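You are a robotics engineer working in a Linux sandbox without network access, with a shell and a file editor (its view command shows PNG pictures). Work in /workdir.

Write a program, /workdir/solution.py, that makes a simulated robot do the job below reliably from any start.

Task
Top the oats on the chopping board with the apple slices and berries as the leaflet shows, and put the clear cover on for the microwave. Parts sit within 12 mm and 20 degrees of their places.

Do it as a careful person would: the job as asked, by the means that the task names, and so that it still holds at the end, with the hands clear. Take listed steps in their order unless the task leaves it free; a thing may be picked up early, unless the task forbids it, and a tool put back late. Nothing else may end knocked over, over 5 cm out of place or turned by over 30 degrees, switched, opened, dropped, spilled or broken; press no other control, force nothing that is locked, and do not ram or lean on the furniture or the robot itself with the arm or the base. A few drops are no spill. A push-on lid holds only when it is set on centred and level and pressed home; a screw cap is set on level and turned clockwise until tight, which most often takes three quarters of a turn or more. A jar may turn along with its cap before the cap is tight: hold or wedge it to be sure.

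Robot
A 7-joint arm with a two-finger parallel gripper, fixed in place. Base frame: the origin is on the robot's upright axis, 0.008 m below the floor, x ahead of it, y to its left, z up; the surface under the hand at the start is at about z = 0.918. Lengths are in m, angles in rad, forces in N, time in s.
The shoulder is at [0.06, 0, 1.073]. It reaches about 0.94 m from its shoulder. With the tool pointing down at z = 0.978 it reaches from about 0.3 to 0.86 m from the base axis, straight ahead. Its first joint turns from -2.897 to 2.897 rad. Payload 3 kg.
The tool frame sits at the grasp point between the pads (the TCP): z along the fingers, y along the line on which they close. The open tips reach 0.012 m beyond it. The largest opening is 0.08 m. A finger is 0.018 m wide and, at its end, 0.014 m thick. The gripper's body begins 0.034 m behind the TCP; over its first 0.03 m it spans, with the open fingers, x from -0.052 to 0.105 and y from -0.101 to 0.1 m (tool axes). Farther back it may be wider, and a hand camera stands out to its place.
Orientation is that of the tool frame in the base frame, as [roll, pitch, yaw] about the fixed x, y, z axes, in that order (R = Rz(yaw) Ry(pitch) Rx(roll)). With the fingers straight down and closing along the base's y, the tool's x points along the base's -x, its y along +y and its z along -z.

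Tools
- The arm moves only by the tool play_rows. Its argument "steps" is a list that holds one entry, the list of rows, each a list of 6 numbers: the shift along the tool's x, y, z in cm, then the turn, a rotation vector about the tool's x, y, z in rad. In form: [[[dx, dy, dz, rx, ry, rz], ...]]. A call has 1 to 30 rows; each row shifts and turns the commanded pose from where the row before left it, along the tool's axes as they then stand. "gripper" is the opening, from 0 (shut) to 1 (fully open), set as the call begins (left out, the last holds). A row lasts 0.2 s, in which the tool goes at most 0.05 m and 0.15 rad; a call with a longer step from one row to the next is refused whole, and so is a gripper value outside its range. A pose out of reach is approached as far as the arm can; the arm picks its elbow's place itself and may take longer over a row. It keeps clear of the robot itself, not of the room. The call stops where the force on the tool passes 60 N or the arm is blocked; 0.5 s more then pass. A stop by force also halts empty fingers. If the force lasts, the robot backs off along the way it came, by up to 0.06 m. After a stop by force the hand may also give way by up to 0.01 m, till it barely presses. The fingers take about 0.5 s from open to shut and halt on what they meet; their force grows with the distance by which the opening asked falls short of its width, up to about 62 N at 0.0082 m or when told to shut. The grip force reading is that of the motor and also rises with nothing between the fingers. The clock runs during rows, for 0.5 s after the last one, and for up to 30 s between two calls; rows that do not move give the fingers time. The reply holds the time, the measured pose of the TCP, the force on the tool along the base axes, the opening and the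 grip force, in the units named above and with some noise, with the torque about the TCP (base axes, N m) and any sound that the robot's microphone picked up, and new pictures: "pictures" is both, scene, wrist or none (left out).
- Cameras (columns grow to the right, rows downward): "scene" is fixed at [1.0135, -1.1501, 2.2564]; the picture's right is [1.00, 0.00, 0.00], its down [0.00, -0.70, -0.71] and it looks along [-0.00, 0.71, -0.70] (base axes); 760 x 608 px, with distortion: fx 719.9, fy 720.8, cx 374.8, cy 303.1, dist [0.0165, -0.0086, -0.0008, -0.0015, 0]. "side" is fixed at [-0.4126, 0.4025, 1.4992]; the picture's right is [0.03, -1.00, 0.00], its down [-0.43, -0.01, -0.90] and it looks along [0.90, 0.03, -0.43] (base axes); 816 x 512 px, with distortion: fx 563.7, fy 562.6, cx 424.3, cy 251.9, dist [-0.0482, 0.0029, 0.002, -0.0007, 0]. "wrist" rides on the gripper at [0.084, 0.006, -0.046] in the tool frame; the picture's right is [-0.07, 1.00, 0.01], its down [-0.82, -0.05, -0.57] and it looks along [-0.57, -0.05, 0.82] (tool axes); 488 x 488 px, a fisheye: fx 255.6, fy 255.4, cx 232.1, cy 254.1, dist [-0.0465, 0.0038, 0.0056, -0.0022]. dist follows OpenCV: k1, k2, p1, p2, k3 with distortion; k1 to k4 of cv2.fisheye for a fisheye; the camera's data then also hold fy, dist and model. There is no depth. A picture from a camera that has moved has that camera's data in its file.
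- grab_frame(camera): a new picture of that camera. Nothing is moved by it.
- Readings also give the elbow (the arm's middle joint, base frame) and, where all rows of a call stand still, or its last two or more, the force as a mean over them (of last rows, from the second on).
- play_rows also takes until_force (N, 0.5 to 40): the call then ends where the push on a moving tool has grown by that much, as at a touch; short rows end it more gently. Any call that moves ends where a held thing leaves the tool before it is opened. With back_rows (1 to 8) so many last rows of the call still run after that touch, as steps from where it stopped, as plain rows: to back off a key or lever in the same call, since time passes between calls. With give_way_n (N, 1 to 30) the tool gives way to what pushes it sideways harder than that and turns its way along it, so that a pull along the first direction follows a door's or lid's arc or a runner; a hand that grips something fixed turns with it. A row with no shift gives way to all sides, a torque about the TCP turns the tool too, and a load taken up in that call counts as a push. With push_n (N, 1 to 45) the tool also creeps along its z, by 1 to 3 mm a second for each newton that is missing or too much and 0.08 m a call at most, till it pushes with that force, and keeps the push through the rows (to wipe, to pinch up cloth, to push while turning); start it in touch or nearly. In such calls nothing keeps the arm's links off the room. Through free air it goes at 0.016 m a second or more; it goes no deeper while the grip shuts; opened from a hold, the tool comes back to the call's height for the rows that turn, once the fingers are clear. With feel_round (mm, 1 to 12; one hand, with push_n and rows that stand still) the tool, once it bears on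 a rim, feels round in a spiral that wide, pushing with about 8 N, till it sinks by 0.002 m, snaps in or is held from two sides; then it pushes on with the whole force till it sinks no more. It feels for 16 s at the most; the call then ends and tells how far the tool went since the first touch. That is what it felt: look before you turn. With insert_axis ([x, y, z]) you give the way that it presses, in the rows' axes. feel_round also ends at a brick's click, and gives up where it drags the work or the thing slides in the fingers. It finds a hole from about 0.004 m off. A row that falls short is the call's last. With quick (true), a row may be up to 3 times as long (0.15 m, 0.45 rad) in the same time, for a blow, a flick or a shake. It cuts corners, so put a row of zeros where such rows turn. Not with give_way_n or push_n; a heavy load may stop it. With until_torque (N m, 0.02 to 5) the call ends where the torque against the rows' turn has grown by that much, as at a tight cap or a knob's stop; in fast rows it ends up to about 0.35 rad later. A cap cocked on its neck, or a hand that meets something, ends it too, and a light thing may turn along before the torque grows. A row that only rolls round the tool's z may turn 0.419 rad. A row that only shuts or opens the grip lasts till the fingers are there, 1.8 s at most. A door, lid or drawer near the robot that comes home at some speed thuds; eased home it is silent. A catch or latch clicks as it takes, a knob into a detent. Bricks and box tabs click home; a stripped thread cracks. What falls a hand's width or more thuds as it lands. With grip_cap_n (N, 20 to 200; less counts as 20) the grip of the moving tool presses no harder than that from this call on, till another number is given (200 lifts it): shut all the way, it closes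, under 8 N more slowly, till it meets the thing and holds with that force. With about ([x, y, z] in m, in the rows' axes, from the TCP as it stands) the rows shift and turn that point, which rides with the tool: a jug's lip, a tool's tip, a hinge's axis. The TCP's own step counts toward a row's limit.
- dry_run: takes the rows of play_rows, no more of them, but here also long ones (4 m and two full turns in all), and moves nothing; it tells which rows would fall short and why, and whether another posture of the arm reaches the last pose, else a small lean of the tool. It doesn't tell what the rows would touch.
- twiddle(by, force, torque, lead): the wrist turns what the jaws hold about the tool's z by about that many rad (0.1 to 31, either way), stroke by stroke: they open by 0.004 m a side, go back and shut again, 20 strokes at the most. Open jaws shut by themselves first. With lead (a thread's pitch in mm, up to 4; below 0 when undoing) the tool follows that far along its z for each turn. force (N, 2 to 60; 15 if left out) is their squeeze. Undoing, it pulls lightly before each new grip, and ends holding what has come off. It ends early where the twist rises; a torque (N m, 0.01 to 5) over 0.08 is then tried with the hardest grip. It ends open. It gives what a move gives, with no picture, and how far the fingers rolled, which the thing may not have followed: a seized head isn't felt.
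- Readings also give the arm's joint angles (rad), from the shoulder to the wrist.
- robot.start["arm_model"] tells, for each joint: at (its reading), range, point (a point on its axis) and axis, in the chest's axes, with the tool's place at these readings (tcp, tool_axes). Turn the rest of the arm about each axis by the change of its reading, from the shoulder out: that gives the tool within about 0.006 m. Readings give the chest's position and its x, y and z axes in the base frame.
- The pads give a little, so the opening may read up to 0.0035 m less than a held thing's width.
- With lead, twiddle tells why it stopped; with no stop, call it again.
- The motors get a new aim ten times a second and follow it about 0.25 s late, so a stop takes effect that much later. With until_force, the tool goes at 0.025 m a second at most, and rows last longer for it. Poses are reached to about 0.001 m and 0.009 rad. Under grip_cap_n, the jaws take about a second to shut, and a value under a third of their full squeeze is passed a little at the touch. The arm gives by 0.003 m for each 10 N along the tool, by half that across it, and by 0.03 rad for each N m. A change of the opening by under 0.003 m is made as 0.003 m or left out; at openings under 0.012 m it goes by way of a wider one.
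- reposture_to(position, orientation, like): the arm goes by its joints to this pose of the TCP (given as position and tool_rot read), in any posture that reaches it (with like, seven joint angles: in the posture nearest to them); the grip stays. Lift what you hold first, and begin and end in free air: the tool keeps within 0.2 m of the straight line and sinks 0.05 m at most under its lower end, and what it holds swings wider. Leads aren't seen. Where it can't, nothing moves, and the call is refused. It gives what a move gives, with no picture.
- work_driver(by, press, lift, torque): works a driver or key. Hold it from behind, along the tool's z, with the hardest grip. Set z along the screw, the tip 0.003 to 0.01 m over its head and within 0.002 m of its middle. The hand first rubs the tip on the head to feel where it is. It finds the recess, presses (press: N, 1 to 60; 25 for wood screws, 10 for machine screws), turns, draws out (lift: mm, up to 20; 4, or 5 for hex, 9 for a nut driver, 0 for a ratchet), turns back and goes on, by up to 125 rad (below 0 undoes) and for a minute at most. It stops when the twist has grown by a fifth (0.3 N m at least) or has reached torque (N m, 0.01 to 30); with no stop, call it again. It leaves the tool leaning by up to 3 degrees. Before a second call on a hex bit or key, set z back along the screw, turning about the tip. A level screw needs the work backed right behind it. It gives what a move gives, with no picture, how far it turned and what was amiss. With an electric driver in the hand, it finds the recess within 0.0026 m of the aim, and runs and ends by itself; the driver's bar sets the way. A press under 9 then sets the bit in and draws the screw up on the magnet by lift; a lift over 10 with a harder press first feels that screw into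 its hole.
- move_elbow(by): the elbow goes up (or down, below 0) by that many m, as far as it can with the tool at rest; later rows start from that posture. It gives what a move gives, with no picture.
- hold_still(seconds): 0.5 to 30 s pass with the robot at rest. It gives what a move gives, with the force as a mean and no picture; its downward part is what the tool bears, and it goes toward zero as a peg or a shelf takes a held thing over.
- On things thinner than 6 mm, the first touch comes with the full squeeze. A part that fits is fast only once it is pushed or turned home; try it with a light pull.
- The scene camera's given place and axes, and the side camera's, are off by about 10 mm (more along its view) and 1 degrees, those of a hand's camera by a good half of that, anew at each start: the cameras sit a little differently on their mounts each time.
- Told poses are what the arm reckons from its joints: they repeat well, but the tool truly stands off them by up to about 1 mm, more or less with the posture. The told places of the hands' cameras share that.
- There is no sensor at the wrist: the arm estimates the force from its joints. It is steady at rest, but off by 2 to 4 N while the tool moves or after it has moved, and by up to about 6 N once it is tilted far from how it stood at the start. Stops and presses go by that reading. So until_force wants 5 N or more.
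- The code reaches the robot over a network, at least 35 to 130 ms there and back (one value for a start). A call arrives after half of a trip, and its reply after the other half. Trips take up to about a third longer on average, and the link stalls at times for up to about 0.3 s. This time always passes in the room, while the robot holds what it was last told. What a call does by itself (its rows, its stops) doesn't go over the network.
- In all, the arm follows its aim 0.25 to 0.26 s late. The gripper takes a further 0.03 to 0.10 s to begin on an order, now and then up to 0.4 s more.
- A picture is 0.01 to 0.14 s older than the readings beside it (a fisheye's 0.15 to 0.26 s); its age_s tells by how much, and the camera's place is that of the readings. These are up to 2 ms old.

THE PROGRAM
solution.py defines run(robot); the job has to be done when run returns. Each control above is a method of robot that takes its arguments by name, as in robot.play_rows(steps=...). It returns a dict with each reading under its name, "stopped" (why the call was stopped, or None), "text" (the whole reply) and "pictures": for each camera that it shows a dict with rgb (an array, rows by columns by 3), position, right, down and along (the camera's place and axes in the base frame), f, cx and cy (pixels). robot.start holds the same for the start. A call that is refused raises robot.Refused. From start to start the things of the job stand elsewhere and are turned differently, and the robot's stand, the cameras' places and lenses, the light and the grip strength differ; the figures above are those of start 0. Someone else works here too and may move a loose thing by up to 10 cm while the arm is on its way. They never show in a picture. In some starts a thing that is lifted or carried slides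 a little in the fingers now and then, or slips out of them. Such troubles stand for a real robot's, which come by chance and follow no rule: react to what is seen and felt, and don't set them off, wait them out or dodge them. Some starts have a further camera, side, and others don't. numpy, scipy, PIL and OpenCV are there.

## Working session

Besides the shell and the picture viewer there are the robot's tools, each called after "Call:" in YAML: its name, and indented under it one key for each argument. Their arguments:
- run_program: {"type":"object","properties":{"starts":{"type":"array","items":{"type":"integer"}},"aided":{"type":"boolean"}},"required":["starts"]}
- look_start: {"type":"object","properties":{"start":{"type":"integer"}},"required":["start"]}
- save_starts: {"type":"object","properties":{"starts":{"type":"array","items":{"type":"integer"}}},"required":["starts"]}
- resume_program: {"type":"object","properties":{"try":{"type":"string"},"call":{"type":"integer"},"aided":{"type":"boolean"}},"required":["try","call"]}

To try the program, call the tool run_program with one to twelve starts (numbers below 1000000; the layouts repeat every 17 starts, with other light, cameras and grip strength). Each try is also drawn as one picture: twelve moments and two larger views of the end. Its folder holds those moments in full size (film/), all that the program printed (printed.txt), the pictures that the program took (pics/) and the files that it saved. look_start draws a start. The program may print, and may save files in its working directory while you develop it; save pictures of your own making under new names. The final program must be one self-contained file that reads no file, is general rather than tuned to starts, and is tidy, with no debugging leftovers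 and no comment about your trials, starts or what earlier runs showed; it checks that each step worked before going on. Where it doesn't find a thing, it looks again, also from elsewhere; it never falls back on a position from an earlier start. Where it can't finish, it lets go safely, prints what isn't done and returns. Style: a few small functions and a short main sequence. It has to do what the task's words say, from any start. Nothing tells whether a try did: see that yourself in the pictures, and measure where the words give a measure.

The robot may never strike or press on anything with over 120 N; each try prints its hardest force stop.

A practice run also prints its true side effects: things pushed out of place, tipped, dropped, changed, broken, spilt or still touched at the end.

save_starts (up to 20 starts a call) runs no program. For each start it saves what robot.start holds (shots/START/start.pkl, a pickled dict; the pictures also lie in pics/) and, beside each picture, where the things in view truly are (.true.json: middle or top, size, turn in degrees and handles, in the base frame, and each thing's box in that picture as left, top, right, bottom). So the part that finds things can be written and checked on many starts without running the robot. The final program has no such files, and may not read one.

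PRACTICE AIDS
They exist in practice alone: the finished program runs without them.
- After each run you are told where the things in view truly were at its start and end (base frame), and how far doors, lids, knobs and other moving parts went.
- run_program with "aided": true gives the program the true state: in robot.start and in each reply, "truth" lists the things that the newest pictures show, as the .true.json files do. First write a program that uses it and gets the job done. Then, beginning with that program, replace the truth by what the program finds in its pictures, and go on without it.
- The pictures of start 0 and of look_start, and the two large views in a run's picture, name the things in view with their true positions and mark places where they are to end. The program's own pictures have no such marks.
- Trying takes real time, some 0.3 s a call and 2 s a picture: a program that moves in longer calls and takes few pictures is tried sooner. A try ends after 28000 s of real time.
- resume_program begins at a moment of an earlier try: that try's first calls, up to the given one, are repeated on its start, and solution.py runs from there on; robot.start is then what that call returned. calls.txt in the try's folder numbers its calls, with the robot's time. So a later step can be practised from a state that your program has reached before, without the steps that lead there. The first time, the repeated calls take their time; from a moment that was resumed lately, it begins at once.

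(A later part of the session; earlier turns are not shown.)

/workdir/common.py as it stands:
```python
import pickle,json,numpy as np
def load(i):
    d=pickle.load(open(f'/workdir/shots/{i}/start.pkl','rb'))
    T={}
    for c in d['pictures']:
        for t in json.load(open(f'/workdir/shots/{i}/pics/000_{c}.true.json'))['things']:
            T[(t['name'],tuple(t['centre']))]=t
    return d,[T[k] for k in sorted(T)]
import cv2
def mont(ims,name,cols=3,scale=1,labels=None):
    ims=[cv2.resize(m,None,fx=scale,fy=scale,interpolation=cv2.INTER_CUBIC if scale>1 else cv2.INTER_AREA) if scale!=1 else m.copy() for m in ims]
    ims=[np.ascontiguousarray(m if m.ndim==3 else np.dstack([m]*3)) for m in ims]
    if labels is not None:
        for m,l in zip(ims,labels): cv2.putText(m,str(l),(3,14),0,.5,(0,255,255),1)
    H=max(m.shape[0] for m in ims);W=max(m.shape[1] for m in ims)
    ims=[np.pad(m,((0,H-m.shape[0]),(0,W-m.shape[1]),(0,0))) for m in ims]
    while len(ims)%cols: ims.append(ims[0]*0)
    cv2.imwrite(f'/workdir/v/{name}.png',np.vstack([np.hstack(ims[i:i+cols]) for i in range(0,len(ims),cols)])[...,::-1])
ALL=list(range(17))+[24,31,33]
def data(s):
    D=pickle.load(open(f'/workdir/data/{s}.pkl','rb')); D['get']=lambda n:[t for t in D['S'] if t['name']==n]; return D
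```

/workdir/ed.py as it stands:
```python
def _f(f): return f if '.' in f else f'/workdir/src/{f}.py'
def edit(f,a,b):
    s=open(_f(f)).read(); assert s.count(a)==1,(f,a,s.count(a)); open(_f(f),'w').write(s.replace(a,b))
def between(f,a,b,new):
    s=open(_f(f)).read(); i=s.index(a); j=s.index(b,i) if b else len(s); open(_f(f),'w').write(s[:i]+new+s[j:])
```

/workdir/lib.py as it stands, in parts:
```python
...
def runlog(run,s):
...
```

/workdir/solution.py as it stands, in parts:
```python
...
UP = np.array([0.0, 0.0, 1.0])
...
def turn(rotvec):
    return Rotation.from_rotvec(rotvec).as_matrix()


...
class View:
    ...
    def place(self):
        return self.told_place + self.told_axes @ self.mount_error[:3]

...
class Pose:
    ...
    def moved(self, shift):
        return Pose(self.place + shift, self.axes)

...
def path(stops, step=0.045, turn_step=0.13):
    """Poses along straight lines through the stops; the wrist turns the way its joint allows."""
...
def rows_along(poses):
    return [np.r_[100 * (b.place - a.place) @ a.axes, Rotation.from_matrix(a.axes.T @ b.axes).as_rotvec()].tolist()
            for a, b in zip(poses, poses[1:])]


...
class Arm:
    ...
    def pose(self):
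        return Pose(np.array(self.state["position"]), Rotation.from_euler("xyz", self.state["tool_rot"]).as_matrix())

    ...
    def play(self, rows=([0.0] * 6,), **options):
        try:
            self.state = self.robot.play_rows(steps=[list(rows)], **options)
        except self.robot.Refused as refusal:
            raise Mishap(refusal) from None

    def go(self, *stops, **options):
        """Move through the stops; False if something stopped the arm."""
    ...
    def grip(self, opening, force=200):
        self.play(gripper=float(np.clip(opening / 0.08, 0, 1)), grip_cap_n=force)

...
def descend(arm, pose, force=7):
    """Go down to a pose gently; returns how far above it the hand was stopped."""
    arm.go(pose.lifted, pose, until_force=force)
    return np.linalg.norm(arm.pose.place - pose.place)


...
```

View /workdir/v/rel.png

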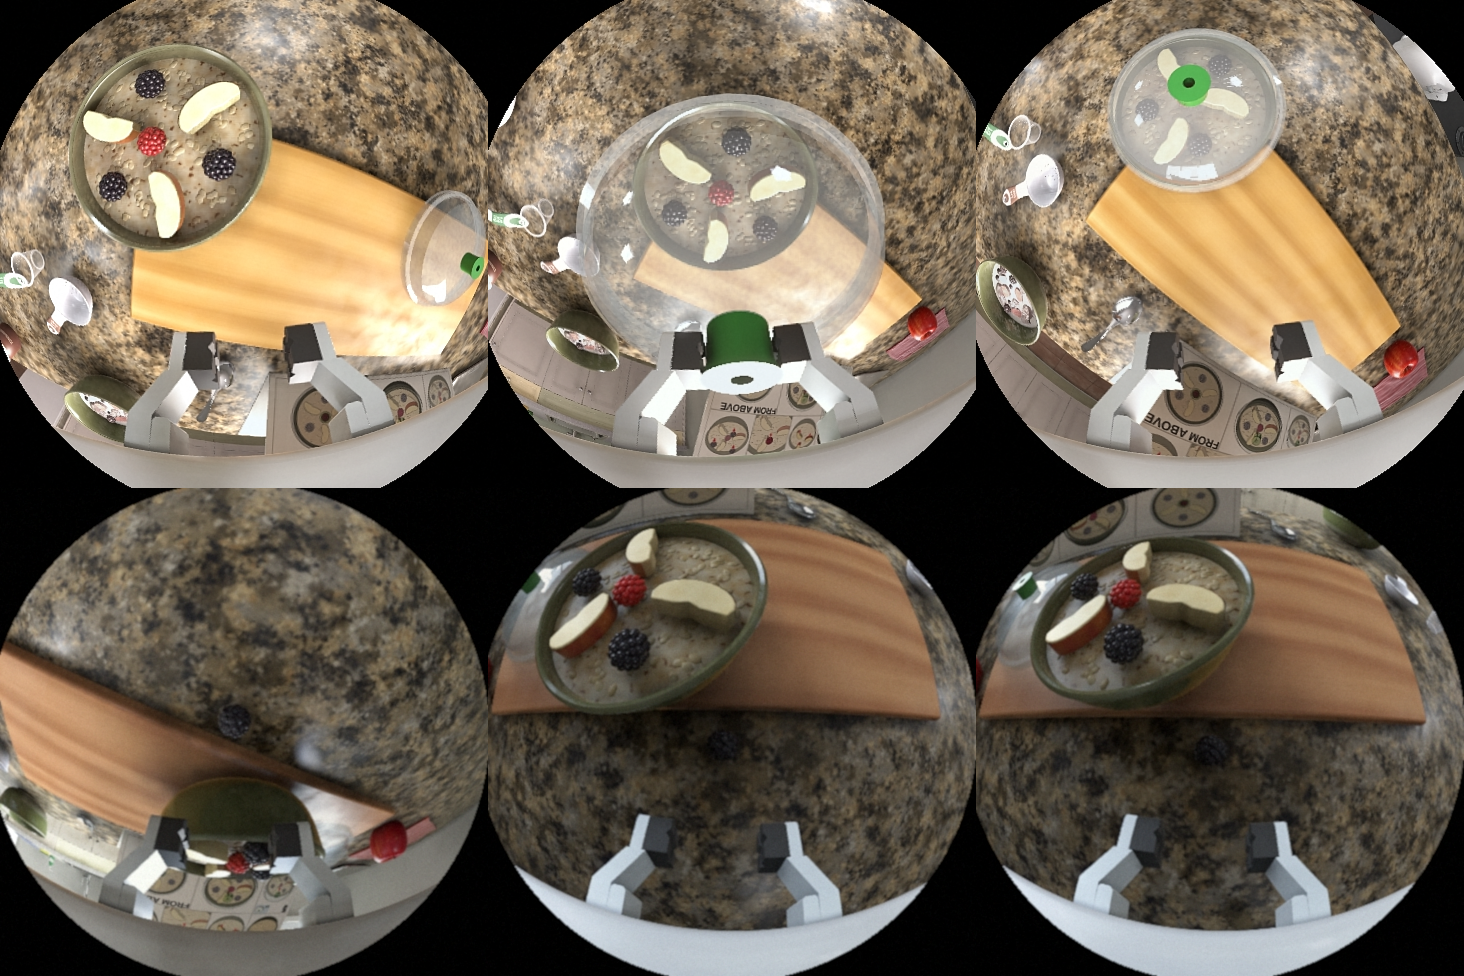

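```bash
cd /workdir && python3 - <<'E'
from lib import *
D=runlog('021',118); print(D['L'][105]['t'],D['L'][105]['n'])
D=runlog('021',113); print([(D['L'][i]['t'],D['L'][i]['n']) for i in (136,137,161)],D['L'][137]['p'])
E
sed -n '362,374p' runs/021_start118/calls.txt
cat > exp/e13.py <<'E'

np.set_printoptions(suppress=True,precision=3,linewidth=200)
def run(robot):
    arm=Arm.__new__(Arm); arm.robot=robot; arm.state=robot.start
    def T(tag):
        arm.play(pictures='wrist'); t=arm.state['truth']
        print(tag,round(arm.pose.place[2],4),arm.state['force'][2],[(x['name'][0],(np.array(x['centre'])*1000).round().astype(int).tolist(),x['yaw'],x.get('tilt')) for x in t if x['name'] in('oat bowl','microwave cover')])
    rel=Pose(np.array([0.5723,0.2342,1.0387]),arm.pose.axes)
    descend(arm,rel); T('down'); arm.grip(.035); T('open'); arm.go(rel.lifted); T('lifted')
E
cat src/*.py exp/e13.py > solution.py
```

```text
616.4 367
[(696.7, 405), (714.2, 419), (840.1, 496)] [0.482 0.32  1.03 ]
362 607.8 s play_rows
363 610.2 s play_rows
364 611.0 s play_rows
365 611.9 s play_rows
366 614.9 s play_rows
367 616.4 s play_rows
368 619.6 s play_rows
369 621.0 s play_rows
370 621.9 s play_rows
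371 622.7 s play_rows
372 623.7 s play_rows
373 625.1 s play_rows
374 625.8 s play_rows
```

Call:
resume_program:
  try: "021_start118"
  call: 367
  aided: true

```text
start 118: the program ran to its end; ended at 625 s after 7 calls; force stops 0; side effects: none; picture: runs/022_start118/film.png
truly, at the start (base frame, m): oat bowl middle [0.454, 0.211, 0.939], turned -148.0 degrees; apple slice middle [0.417, 0.363, 0.928], turned 38.0 degrees; blackberry middle [0.596, 0.457, 0.932], turned -81.0 degrees; apple slice middle [0.597, 0.52, 0.914], turned 94.0 degrees; blackberry middle [0.526, 0.439, 0.932], turned 28.0 degrees; apple slice middle [0.747, 0.328, 0.915], turned -128.0 degrees; blackberry middle [0.533, 0.592, 0.917], turned 122.0 degrees; raspberry middle [0.62, 0.401, 0.931], turned -82.0 degrees; microwave cover middle [0.358, 0.496, 0.953], turned -83.0 degrees; apple middle [0.204, 0.657, 0.939], turned -164.0 degrees; pot holder middle [0.127, 0.818, 0.909], its own corners [[-0.016, 0.835, 0.91], [0.092, 0.681, 0.909], [0.262, 0.801, 0.909], [0.154, 0.954, 0.91]], 100% lying open; chopping board middle [0.48, 0.459, 0.913], turned -48.0 degrees
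truly, at the end (base frame, m): oat bowl middle [0.572, 0.236, 0.954], turned -148.0 degrees; apple slice middle [0.596, 0.2, 0.981], turned -57.0 degrees; blackberry middle [0.616, 0.237, 0.985], turned -153.0 degrees; apple slice middle [0.532, 0.233, 0.981], turned -177.0 degrees; blackberry middle [0.548, 0.272, 0.985], turned 61.0 degrees; apple slice middle [0.59, 0.271, 0.981], turned -118.0 degrees; blackberry middle [0.553, 0.195, 0.985], turned 140.0 degrees; raspberry middle [0.574, 0.231, 0.984], turned -88.0 degrees; microwave cover middle [0.569, 0.235, 1.012], turned -109.0 degrees; quarter-cup measure middle [0.828, 0.286, 0.917], turned 6.0 degrees; chopping board middle [0.479, 0.459, 0.913], turned -48.0 degrees; small plastic cup middle [0.82, 0.208, 0.924], turned -136.0 degrees; blue-rimmed ramekin middle [0.822, 0.031, 0.937], turned -101.0 degrees; spoon middle [0.747, 0.516, 0.914], turned -142.0 degrees; half-cup measure middle [0.924, 0.154, 0.922], turned 129.0 degrees; breakfast bowl middle [0.9, 0.445, 0.939], turned -114.0 degrees
truly, parts that move: kitchen scale tare button slides from 0 (shut) to 2 (open) mm: -0 at the start, -0 to -0 on the way, -0 at the end
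down 1.039 0.4 [('o', [572, 236, 954], -148.0, 0), ('m', [573, 234, 1012], -109.0, 0)]
open 1.039 1.1 [('o', [572, 236, 954], -148.0, 0), ('m', [569, 235, 1012], -109.0, 0)]
lifted 1.0587 0.2 [('o', [572, 236, 954], -148.0, 0), ('m', [569, 235, 1012], -109.0, 0)]
```

```bash
cd /workdir && cat > exp/e13.py <<'E'

np.set_printoptions(suppress=True,precision=3,linewidth=200)
def run(robot):
    arm=Arm.__new__(Arm); arm.robot=robot; arm.state=robot.start; out=open('log.txt','w')
    def T():
        arm.play(pictures='wrist'); t=arm.state['truth']
        g=lambda n:[x for x in t if x['name']==n][0]
        return g('oat bowl'),g('microwave cover'),np.array([x['centre'] for x in t if x['name'] in('apple slice','raspberry','blackberry')])
    def d(a,b):
        f=np.linalg.norm(a[2]-b[2],axis=1).max()*1000 if a[2].shape==b[2].shape else -1
        return f"b{np.linalg.norm(np.subtract(a[0]['centre'],b[0]['centre']))*1000:.0f}/{b[0]['yaw']-a[0]['yaw']:.0f} f{f:.0f} c{(np.subtract(b[1]['centre'],b[0]['centre'])*1000).round().astype(int).tolist()}t{b[1].get('tilt')}"
    axes=arm.pose.axes; s=T()
    for n in range(10):
        for gap,slow in ((0,0),(0.001,0),(0.002,0),(0.004,0),(0,1)):
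            rel=Pose(np.r_[s[0]['centre'][:2],1.0387+gap],axes)
            if slow:
                arm.go(rel.lifted,rel.moved(.003*UP),until_force=7); arm.play([[0,0,.03,0,0,0]]*10)
            else: descend(arm,rel)
            a=T(); fz=arm.state['force'][2]; z=arm.pose.place[2]; arm.grip(.035); b=T(); arm.go(arm.pose.lifted); c=T()
            g=Pose(np.r_[c[1]['centre'][:2],1.0387],axes); arm.grip(.045); descend(arm,g); arm.grip(0,20); arm.go(g.moved(.025*UP)); e=T()
            print(gap,slow,z,fz,'down',d(s,a),'| open',d(a,b),'| wait',d(b,c),'| lift',d(c,e),file=out,flush=True); s=e
E
cat src/*.py exp/e13.py > solution.py
```

```text
(no output)
```

Call:
resume_program:
  try: "021_start118"
  call: 367
  aided: true

```text
start 118: the program ran to its end; ended at 1289 s after 661 calls; force stops 0; side effects: bk cover is still touched; picture: runs/023_start118/film.png
truly, at the start (base frame, m): oat bowl middle [0.454, 0.211, 0.939], turned -148.0 degrees; apple slice middle [0.417, 0.363, 0.928], turned 38.0 degrees; blackberry middle [0.596, 0.457, 0.932], turned -81.0 degrees; apple slice middle [0.597, 0.52, 0.914], turned 94.0 degrees; blackberry middle [0.526, 0.439, 0.932], turned 28.0 degrees; apple slice middle [0.747, 0.328, 0.915], turned -128.0 degrees; blackberry middle [0.533, 0.592, 0.917], turned 122.0 degrees; raspberry middle [0.62, 0.401, 0.931], turned -82.0 degrees; microwave cover middle [0.358, 0.496, 0.953], turned -83.0 degrees; apple middle [0.204, 0.657, 0.939], turned -164.0 degrees; pot holder middle [0.127, 0.818, 0.909], its own corners [[-0.016, 0.835, 0.91], [0.092, 0.681, 0.909], [0.262, 0.801, 0.909], [0.154, 0.954, 0.91]], 100% lying open; chopping board middle [0.48, 0.459, 0.913], turned -48.0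 degrees
truly, at the end (base frame, m): oat bowl middle [0.571, 0.235, 0.954], turned -145.0 degrees; apple slice middle [0.596, 0.201, 0.981], turned -55.0 degrees; blackberry middle [0.615, 0.238, 0.985], turned -151.0 degrees; apple slice middle [0.531, 0.231, 0.981], turned -174.0 degrees; blackberry middle [0.546, 0.271, 0.985], turned 63.0 degrees; apple slice middle [0.588, 0.272, 0.981], turned -115.0 degrees; blackberry middle [0.554, 0.194, 0.985], turned 142.0 degrees; raspberry middle [0.574, 0.231, 0.984], turned -85.0 degrees; microwave cover middle [0.568, 0.237, 1.038], turned -105.0 degrees; quarter-cup measure middle [0.828, 0.286, 0.917], turned 6.0 degrees; chopping board middle [0.479, 0.459, 0.913], turned -48.0 degrees; small plastic cup middle [0.82, 0.208, 0.924], turned -136.0 degrees; spoon middle [0.747, 0.516, 0.914], turned -142.0 degrees; blue-rimmed ramekin middle [0.822, 0.031, 0.937], turned -101.0 degrees; half-cup measure middle [0.924, 0.154, 0.922], turned 129.0 degrees; breakfast bowl middle [0.9, 0.445, 0.939], turned -114.0 degrees
```

```bash
cd /workdir && sort -s -k1,2 runs/023_start118/log.txt | sed 's/b0\/0 f0/./g; s/, /,/g; s/t0//g'
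```

```text
0 0 1.039 3.1 down . c[0,0,58] | open b0/0 f1 c[-1,3,58] | wait . c[-1,3,58] | lift . c[-1,3,83]
0 0 1.0388 1.3 down . c[-1,-1,58] | open . c[-1,-1,58] | wait . c[-1,-1,58] | lift . c[-1,-1,83]t1
0 0 1.0387 1.8 down . c[0,-1,58] | open . c[0,-1,58] | wait . c[0,-1,58] | lift . c[0,-1,83]t1
0 0 1.039 1.1 down . c[-1,0,58] | open . c[-1,0,58] | wait . c[-1,0,58] | lift . c[-1,0,83]
0 0 1.0396 2.8 down b0/0 f1 c[0,0,58] | open b0/0 f1 c[0,0,58] | wait . c[0,0,58] | lift . c[0,1,83]
0 0 1.0396 1.2 down . c[0,0,58] | open . c[-1,-1,58] | wait . c[-1,-1,58] | lift . c[-1,0,82]
0 0 1.0389 1.8 down . c[0,0,58] | open . c[-1,2,58] | wait . c[-1,2,58] | lift b0/0 f1 c[-1,2,82]
0 0 1.0397 1.7 down . c[0,1,58] | open . c[0,1,58] | wait . c[0,1,58] | lift . c[0,1,82]
0 0 1.0385 1.6 down . c[0,0,58] | open . c[0,0,58] | wait . c[0,0,58] | lift . c[0,1,83]t1
0 0 1.0391 3.8 down . c[0,-1,58] | open . c[0,-1,58] | wait . c[0,-1,58] | lift b0/0 f1 c[0,0,83]
0 1 1.0389 1.2 down b1/0 f1 c[0,-1,58] | open . c[0,-1,58] | wait . c[0,-1,58] | lift b1/0 f1 c[1,-1,84]
0 1 1.0391 2.1 down . c[0,0,58] | open . c[0,0,58] | wait . c[0,0,58] | lift . c[0,-1,83]
0 1 1.0394 2.0 down . c[0,1,58] | open . c[-1,1,58] | wait . c[-1,1,58] | lift . c[-1,0,82]t1
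0 1 1.0386 1.1 down . c[0,0,58] | open . c[0,0,58] | wait . c[0,0,58] | lift . c[0,0,81]
0 1 1.0386 1.7 down . c[0,-1,58] | open . c[0,0,58] | wait . c[0,0,58] | lift . c[-1,0,82]t1
0 1 1.0391 2.2 down . c[0,0,58] | open . c[-1,-1,58] | wait . c[-1,-1,58] | lift . c[0,-1,83]t1
0 1 1.0386 1.6 down . c[0,-1,58] | open . c[0,-1,58] | wait . c[0,-1,58] | lift . c[0,0,82]t1
0 1 1.0395 1.1 down . c[0,0,59] | open . c[0,0,58] | wait . c[0,0,58] | lift . c[0,0,83]
0 1 1.0397 1.9 down . c[0,1,58]t1 | open . c[1,1,58] | wait . c[1,1,58] | lift . c[1,0,81]
0 1 1.0391 1.7 down . c[0,0,58] | open . c[-3,2,58] | wait . c[-3,2,58] | lift . c[-3,2,84]t1
0.001 0 1.0399 1.6 down . c[0,0,59] | open . c[-2,3,58] | wait . c[-2,3,58] | lift . c[-2,4,83]
0.001 0 1.04 2.1 down . c[0,0,59] | open . c[0,0,58] | wait . c[0,0,58] | lift . c[-1,-1,83]t1
0.001 0 1.0397 1.5 down . c[0,0,59] | open . c[0,0,58] | wait . c[0,0,58] | lift . c[0,0,83]
0.001 0 1.0398 1.6 down . c[-1,-1,59] | open . c[0,-1,58] | wait . c[0,-1,58] | lift . c[0,-1,83]
0.001 0 1.0394 1.9 down . c[1,1,58] | open . c[1,1,58] | wait . c[1,1,58] | lift . c[1,1,83]
0.001 0 1.0395 1.3 down . c[0,1,58] | open . c[2,0,58] | wait . c[2,0,58] | lift . c[2,2,82]t1
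0.001 0 1.0398 1.5 down . c[0,0,58] | open . c[0,0,58] | wait . c[0,0,58] | lift . c[0,-1,82]
0.001 0 1.0393 1.4 down . c[0,0,58] | open . c[0,0,58] | wait . c[0,0,58] | lift . c[0,0,83]t1
0.001 0 1.0401 2.0 down . c[0,1,59] | open . c[0,1,58] | wait . c[0,1,58] | lift . c[0,0,82]t1
0.001 0 1.0393 2.1 down . c[0,1,58] | open . c[0,2,58] | wait . c[0,2,58] | lift . c[0,3,83]
0.002 0 1.0412 0.8 down . c[0,0,61] | open b0/0 f1 c[-1,2,58] | wait . c[-1,2,58] | lift . c[-1,2,83]
0.002 0 1.041 0.9 down . c[0,-1,60]t1 | open . c[0,-1,58] | wait . c[0,-1,58] | lift . c[0,0,83]
0.002 0 1.0403 0.8 down . c[0,0,59] | open . c[1,-1,58] | wait . c[1,-1,58] | lift . c[1,0,82]
0.002 0 1.0417 1.4 down . c[0,0,61]t1 | open . c[1,1,58] | wait . c[1,1,58] | lift . c[1,1,83]
0.002 0 1.0405 2.0 down . c[0,0,60] | open . c[0,0,58] | wait . c[0,0,58] | lift . c[-1,-1,82]t1
0.002 0 1.0403 1.4 down . c[0,2,59] | open . c[0,3,58] | wait . c[0,3,58] | lift . c[0,3,83]
0.002 0 1.0403 1.8 down . c[0,-1,59] | open . c[0,-1,58] | wait . c[0,-1,58] | lift . c[0,0,82]
0.002 0 1.0403 2.1 down . c[0,0,60]t1 | open . c[0,0,58] | wait . c[0,0,58] | lift . c[0,1,83]t1
0.002 0 1.0408 2.2 down . c[0,-1,59] | open . c[1,-1,58] | wait . c[1,-1,58] | lift . c[1,-2,83]
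0.002 0 1.0406 1.6 down . c[0,0,60] | open . c[1,3,58] | wait . c[1,3,58] | lift . c[1,3,83]
0.004 0 1.0434 1.5 down . c[0,-1,62] | open b0/0 f1 c[0,-3,58] | wait . c[0,-3,58] | lift . c[0,-3,83]
0.004 0 1.0429 1.3 down . c[0,0,62] | open . c[0,1,58] | wait . c[0,1,58] | lift . c[-1,0,82]
0.004 0 1.0428 0.5 down . c[0,0,61]t1 | open . c[-1,-3,58] | wait . c[-1,-3,58] | lift . c[-1,-3,82]
0.004 0 1.0424 1.8 down . c[0,0,62] | open b0/0 f1 c[0,0,58] | wait . c[0,0,58] | lift . c[0,0,83]
0.004 0 1.0424 1.8 down . c[-1,-1,61]t1 | open . c[-1,-1,58] | wait . c[-1,-1,58] | lift . c[0,-1,82]t1
0.004 0 1.0425 1.3 down . c[-1,0,62] | open . c[-1,-1,58] | wait . c[-1,-1,58] | lift . c[-1,-1,82]
0.004 0 1.0433 2.0 down . c[0,0,62] | open . c[0,1,58] | wait . c[0,1,58] | lift . c[0,1,83]
0.004 0 1.0434 1.2 down . c[0,1,62] | open . c[0,1,58] | wait . c[0,1,58] | lift . c[1,1,84]
0.004 0 1.0429 1.5 down . c[0,-1,62] | open . c[-1,-1,58] | wait . c[-1,-1,58] | lift . c[-1,0,82]t1
0.004 0 1.0428 0.7 down . c[-1,0,62] | open . c[2,-3,58] | wait . c[2,-3,58] | lift . c[2,-3,83]
```

```bash
cd /workdir && python3 - <<'E'
from ed import *
between('exp/e13.py','    axes=arm.pose.axes',None,'''    axes0=arm.pose.axes; s=T(); rng=np.random.default_rng(1)
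    for n in range(60):
        for gap in (-0.0007,0,0.003):
            off=rng.uniform(-.0015,.0015,2); axes=turn(rng.uniform(-.3,.3)*UP)@axes0
            rel=Pose(np.r_[s[0]['centre'][:2]+off,1.0387+gap],axes)
            arm.go(rel.moved(.03*UP)); descend(arm,rel)
            a=T(); fz=arm.state['force'][2]; z=arm.pose.place[2]; arm.grip(.035); c=T()
            g=Pose(np.r_[c[1]['centre'][:2],1.0387],axes); arm.go(g,gripper=.6); arm.grip(0,20); arm.go(g.moved(.03*UP)); e=T()
            print(gap,(off*1000).round(1),'yaw',a[1]['yaw']-s[0]['yaw'],z,fz,'down',d(s,a),'| open',d(a,c),'| lift',d(c,e),file=out,flush=True); s=e
''')
E
cat src/*.py exp/e13.py > solution.py
```

```text
(no output)
```

Call:
resume_program:
  try: "021_start118"
  call: 367
  aided: true

```text
start 118: the program ran to its end; ended at 2546 s after 1801 calls; force stops 0; side effects: bk cover is still touched; picture: runs/024_start118/film.png
truly, at the start (base frame, m): oat bowl middle [0.454, 0.211, 0.939], turned -148.0 degrees; apple slice middle [0.417, 0.363, 0.928], turned 38.0 degrees; blackberry middle [0.596, 0.457, 0.932], turned -81.0 degrees; apple slice middle [0.597, 0.52, 0.914], turned 94.0 degrees; blackberry middle [0.526, 0.439, 0.932], turned 28.0 degrees; apple slice middle [0.747, 0.328, 0.915], turned -128.0 degrees; blackberry middle [0.533, 0.592, 0.917], turned 122.0 degrees; raspberry middle [0.62, 0.401, 0.931], turned -82.0 degrees; microwave cover middle [0.358, 0.496, 0.953], turned -83.0 degrees; apple middle [0.204, 0.657, 0.939], turned -164.0 degrees; pot holder middle [0.127, 0.818, 0.909], its own corners [[-0.016, 0.835, 0.91], [0.092, 0.681, 0.909], [0.262, 0.801, 0.909], [0.154, 0.954, 0.91]], 100% lying open; chopping board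 middle [0.48, 0.459, 0.913], turned -48.0 degrees
truly, at the end (base frame, m): oat bowl middle [0.581, 0.236, 0.954], turned -150.0 degrees; apple slice middle [0.595, 0.204, 0.981], turned -61.0 degrees; blackberry middle [0.615, 0.235, 0.985], turned -155.0 degrees; apple slice middle [0.543, 0.233, 0.981], turned -178.0 degrees; blackberry middle [0.56, 0.265, 0.985], turned 58.0 degrees; apple slice middle [0.595, 0.265, 0.981], turned -121.0 degrees; blackberry middle [0.561, 0.202, 0.985], turned 137.0 degrees; raspberry middle [0.578, 0.232, 0.984], turned -91.0 degrees; microwave cover middle [0.581, 0.233, 1.042], turned -80.0 degrees; quarter-cup measure middle [0.828, 0.286, 0.917], turned 6.0 degrees; small plastic cup middle [0.82, 0.208, 0.924], turned -136.0 degrees; chopping board middle [0.479, 0.459, 0.913], turned -48.0 degrees; blue-rimmed ramekin middle [0.822, 0.031, 0.937], turned -101.0 degrees; spoon middle [0.747, 0.516, 0.914], turned -142.0 degrees; half-cup measure middle [0.924, 0.154, 0.922], turned 129.0 degrees; breakfast bowl middle [0.9, 0.445, 0.939], turned -114.0 degrees
```

```bash
cd /workdir && wc -l runs/024_start118/log.txt; sed -E 's/b[01]\/-?[01] f[01] /. /g; s/, /,/g; s/t0//g' runs/024_start118/log.txt | grep -n " b[0-9]"
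```

```text
180 runs/024_start118/log.txt
1:-0.0007 [0.  1.4] yaw 23.0 1.0382 1.1 down b2/0 f3 c[-1,-1,58] | open . c[1,-3,58] | lift . c[1,-3,88]t1
13:-0.0007 [-1.4  0.1] yaw 35.0 1.0384 1.5 down b2/0 f4 c[-1,1,58] | open . c[3,1,58] | lift . c[3,1,86]
61:-0.0007 [ 0.7 -0.2] yaw 18.0 1.0384 2.5 down b1/-2 f2 c[0,0,58] | open . c[0,0,58] | lift . c[-1,0,88]t1
77:0 [-1.4 -1. ] yaw 16.0 1.0386 2.3 down . c[-2,-1,58] | open b0/0 f3 c[3,0,58] | lift . c[2,0,87]t1
90:0.003 [1.4 0.8] yaw 37.0 1.0414 1.3 down . c[1,1,61] | open . c[2,-3,58] | lift b2/-1 f2 c[0,-3,88]t1
157:-0.0007 [0.6 0.7] yaw 57.0 1.0395 2.2 down b3/-3 f2 c[-3,1,58] | open . c[-2,1,58] | lift . c[-3,2,88]
```

```bash
cd /workdir
cat > exp/e14.py <<'E'

np.set_printoptions(suppress=True,precision=3,linewidth=200)
def run(robot):
    arm=Arm.__new__(Arm); arm.robot=robot; arm.state=robot.start
    print([k for k in arm.state]); print(arm.state.get('joint angles') or arm.state.get('joint_angles'))
    g=Pose(np.array([0.482,0.323,0.935]),arm.pose.axes)
    print(robot.dry_run(steps=[rows_along(path([arm.pose,g],.4,1.2))])['text'][:600])
    print(robot.dry_run(steps=[rows_along(path([arm.pose,g.lifted,g]))])['text'][:600])
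    arm.go(g.lifted,until_force=7); print(arm.state['text'][:900])
    arm.go(g,until_force=7); print(arm.state['text'][:900])
E
cat src/*.py exp/e14.py > solution.py; python3 -c "
from common import *
d,_=load(0); print(d['arm_model'])"
```

```text
{'at': [1.10113, -0.23597, 0.03176, 1.72665, 0.0075, 1.65108, 1.13289], 'range': [[-2.86234, 2.86234], [-1.72788, 1.72788], [-2.86234, 2.86234], [0.10472, 3.03687], [-2.86234, 2.86234], [-0.57596, 3.12414], [-3.64774, 2.07694]], 'point': [[0.06, 0.0, 0.0], [0.06, 0.0, 0.0], [0.0266, -0.0659, 0.3072], [0.0605, 0.0068, 0.3265], [0.2195, 0.3477, 0.4395], [0.2195, 0.3477, 0.4395], [0.2568, 0.4274, 0.3325]], 'axis': [[0.0, 0.0, 1.0], [-0.8917, 0.4525, 0.0], [-0.1058, -0.2085, 0.9723], [-0.9053, 0.4248, -0.0074], [0.4229, 0.9027, 0.08], [-0.9056, 0.4242, 0.0], [-0.0001, -0.0002, -1.0]], 'slides': [False, False, False, False, False, False, False], 'tcp': [0.2568, 0.4273, 0.2325], 'tool_axes': [[-1.0, 0.0003, 0.0001], [0.0003, 1.0, -0.0002], [-0.0001, -0.0002, -1.0]]}
```

Call:
resume_program:
  try: "021_start113"
  call: 496

```text
start 113: the program ran to its end; ended at 846 s after 4 calls; force stops 0; side effects: none; picture: runs/025_start113/film.png
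truly, at the start (base frame, m): oat bowl middle [0.556, 0.438, 0.966], turned -34.0 degrees; apple slice middle [0.631, 0.541, 0.94], turned -6.0 degrees; blackberry middle [0.708, 0.399, 0.943], turned 70.0 degrees; apple slice middle [0.756, 0.441, 0.94], turned 136.0 degrees; blackberry middle [0.484, 0.326, 0.928], turned -41.0 degrees; apple slice middle [0.43, 0.419, 0.94], turned -29.0 degrees; blackberry middle [0.588, 0.283, 0.943], turned 29.0 degrees; raspberry middle [0.704, 0.271, 0.943], turned 86.0 degrees; microwave cover middle [0.444, 0.581, 0.965], turned -85.0 degrees; chopping board middle [0.568, 0.454, 0.925], turned -44.0 degrees; apple middle [0.278, 0.637, 0.95], turned -155.0 degrees
truly, at the end (base frame, m): oat bowl middle [0.504, 0.422, 0.966], turned -35.0 degrees; apple slice middle [0.522, 0.386, 0.993], turned -64.0 degrees; blackberry middle [0.479, 0.386, 0.996], turned 51.0 degrees; apple slice middle [0.528, 0.455, 0.993], turned 55.0 degrees; blackberry middle [0.484, 0.326, 0.928], turned -42.0 degrees; apple slice middle [0.467, 0.425, 0.993], turned 175.0 degrees; blackberry middle [0.486, 0.462, 0.996], turned 54.0 degrees; raspberry middle [0.501, 0.423, 0.996], turned 178.0 degrees; microwave cover middle [0.444, 0.581, 0.965], turned -85.0 degrees; chopping board middle [0.568, 0.454, 0.925], turned -44.0 degrees; apple middle [0.278, 0.637, 0.95], turned -155.0 degrees; quarter-cup measure middle [0.907, 0.308, 0.929], turned 9.0 degrees; spoon middle [0.834, 0.559, 0.926], turned -118.0 degrees
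['stopped', 'text', 'time', 'position', 'tool_rot', 'force', 'mean force', 'wrist_torque', 'grip_width', 'grasp_force', 'joint angles', 'elbow', "joints allow a turn about the tool's z of", 'chest position', 'chest axes', 'pictures', 'arm_model']
[0.871, -0.051, -0.387, 2.85, -0.414, -0.571, -2.995]
would fall short: row 1 (row 1: joint 6 at its end (1 is at the shoulder); short by 0.078 m and 0.0 rad; another posture of the arm reaches the last pose)
would fall short: row 2, 3 (row 2: joint 6, 7 at its end (1 is at the shoulder); short by 0.033 m and 0.017 rad; another posture of the arm reaches the last pose)
time: 845.2
position: [0.4647, 0.3058, 0.9771]
tool_rot: [3.14, -0.887, 0.787]
force: [0.7, -0.1, 1.9]
wrist_torque: [-0.16, 0.05, -0.09]
grip_width: 0.0352
grasp_force: 0.0
joint angles: [2.363, -0.332, -1.689, 2.78, 0.218, -0.578, -3.656]
elbow: [0.1969, -0.0201, 1.3689]
out of reach, approached as far as the arm can: row 2 (row 2: joint 6, 7 at its end (1 is at the shoulder); short by 0.033 m and 0.017 rad)
joints allow a turn about the tool's z of: [5.76, -0.524]
chest position: [-0.0, -0.0, 1.073]
chest axes: [[1.0, 0.0, 0.0], [0.0, 1.0, 0.0], [0.0, 0.0, 1.0]]
time: 846.2
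position: [0.4703, 0.3099, 0.9683]
tool_rot: [-3.133, -0.876, 0.787]
force: [-0.2, 0.8, -0.3]
wrist_torque: [-0.18, -0.21, -0.16]
grip_width: 0.0352
grasp_force: 0.1
joint angles: [2.454, -0.353, -1.787, 2.756, 0.204, -0.572, -3.663]
elbow: [0.208, -0.0178, 1.3629]
out of reach, approached as far as the arm can: row 1 (row 1: joint 6, 7 at its end (1 is at the shoulder); short by 0.014 m and 0.017 rad)
joints allow a turn about the tool's z of: [5.76, -0.349]
chest position: [-0.0, -0.0, 1.073]
chest axes: [[1.0, 0.0, 0.0], [0.0, 1.0, 0.0], [0.0, 0.0, 1.0]]
```

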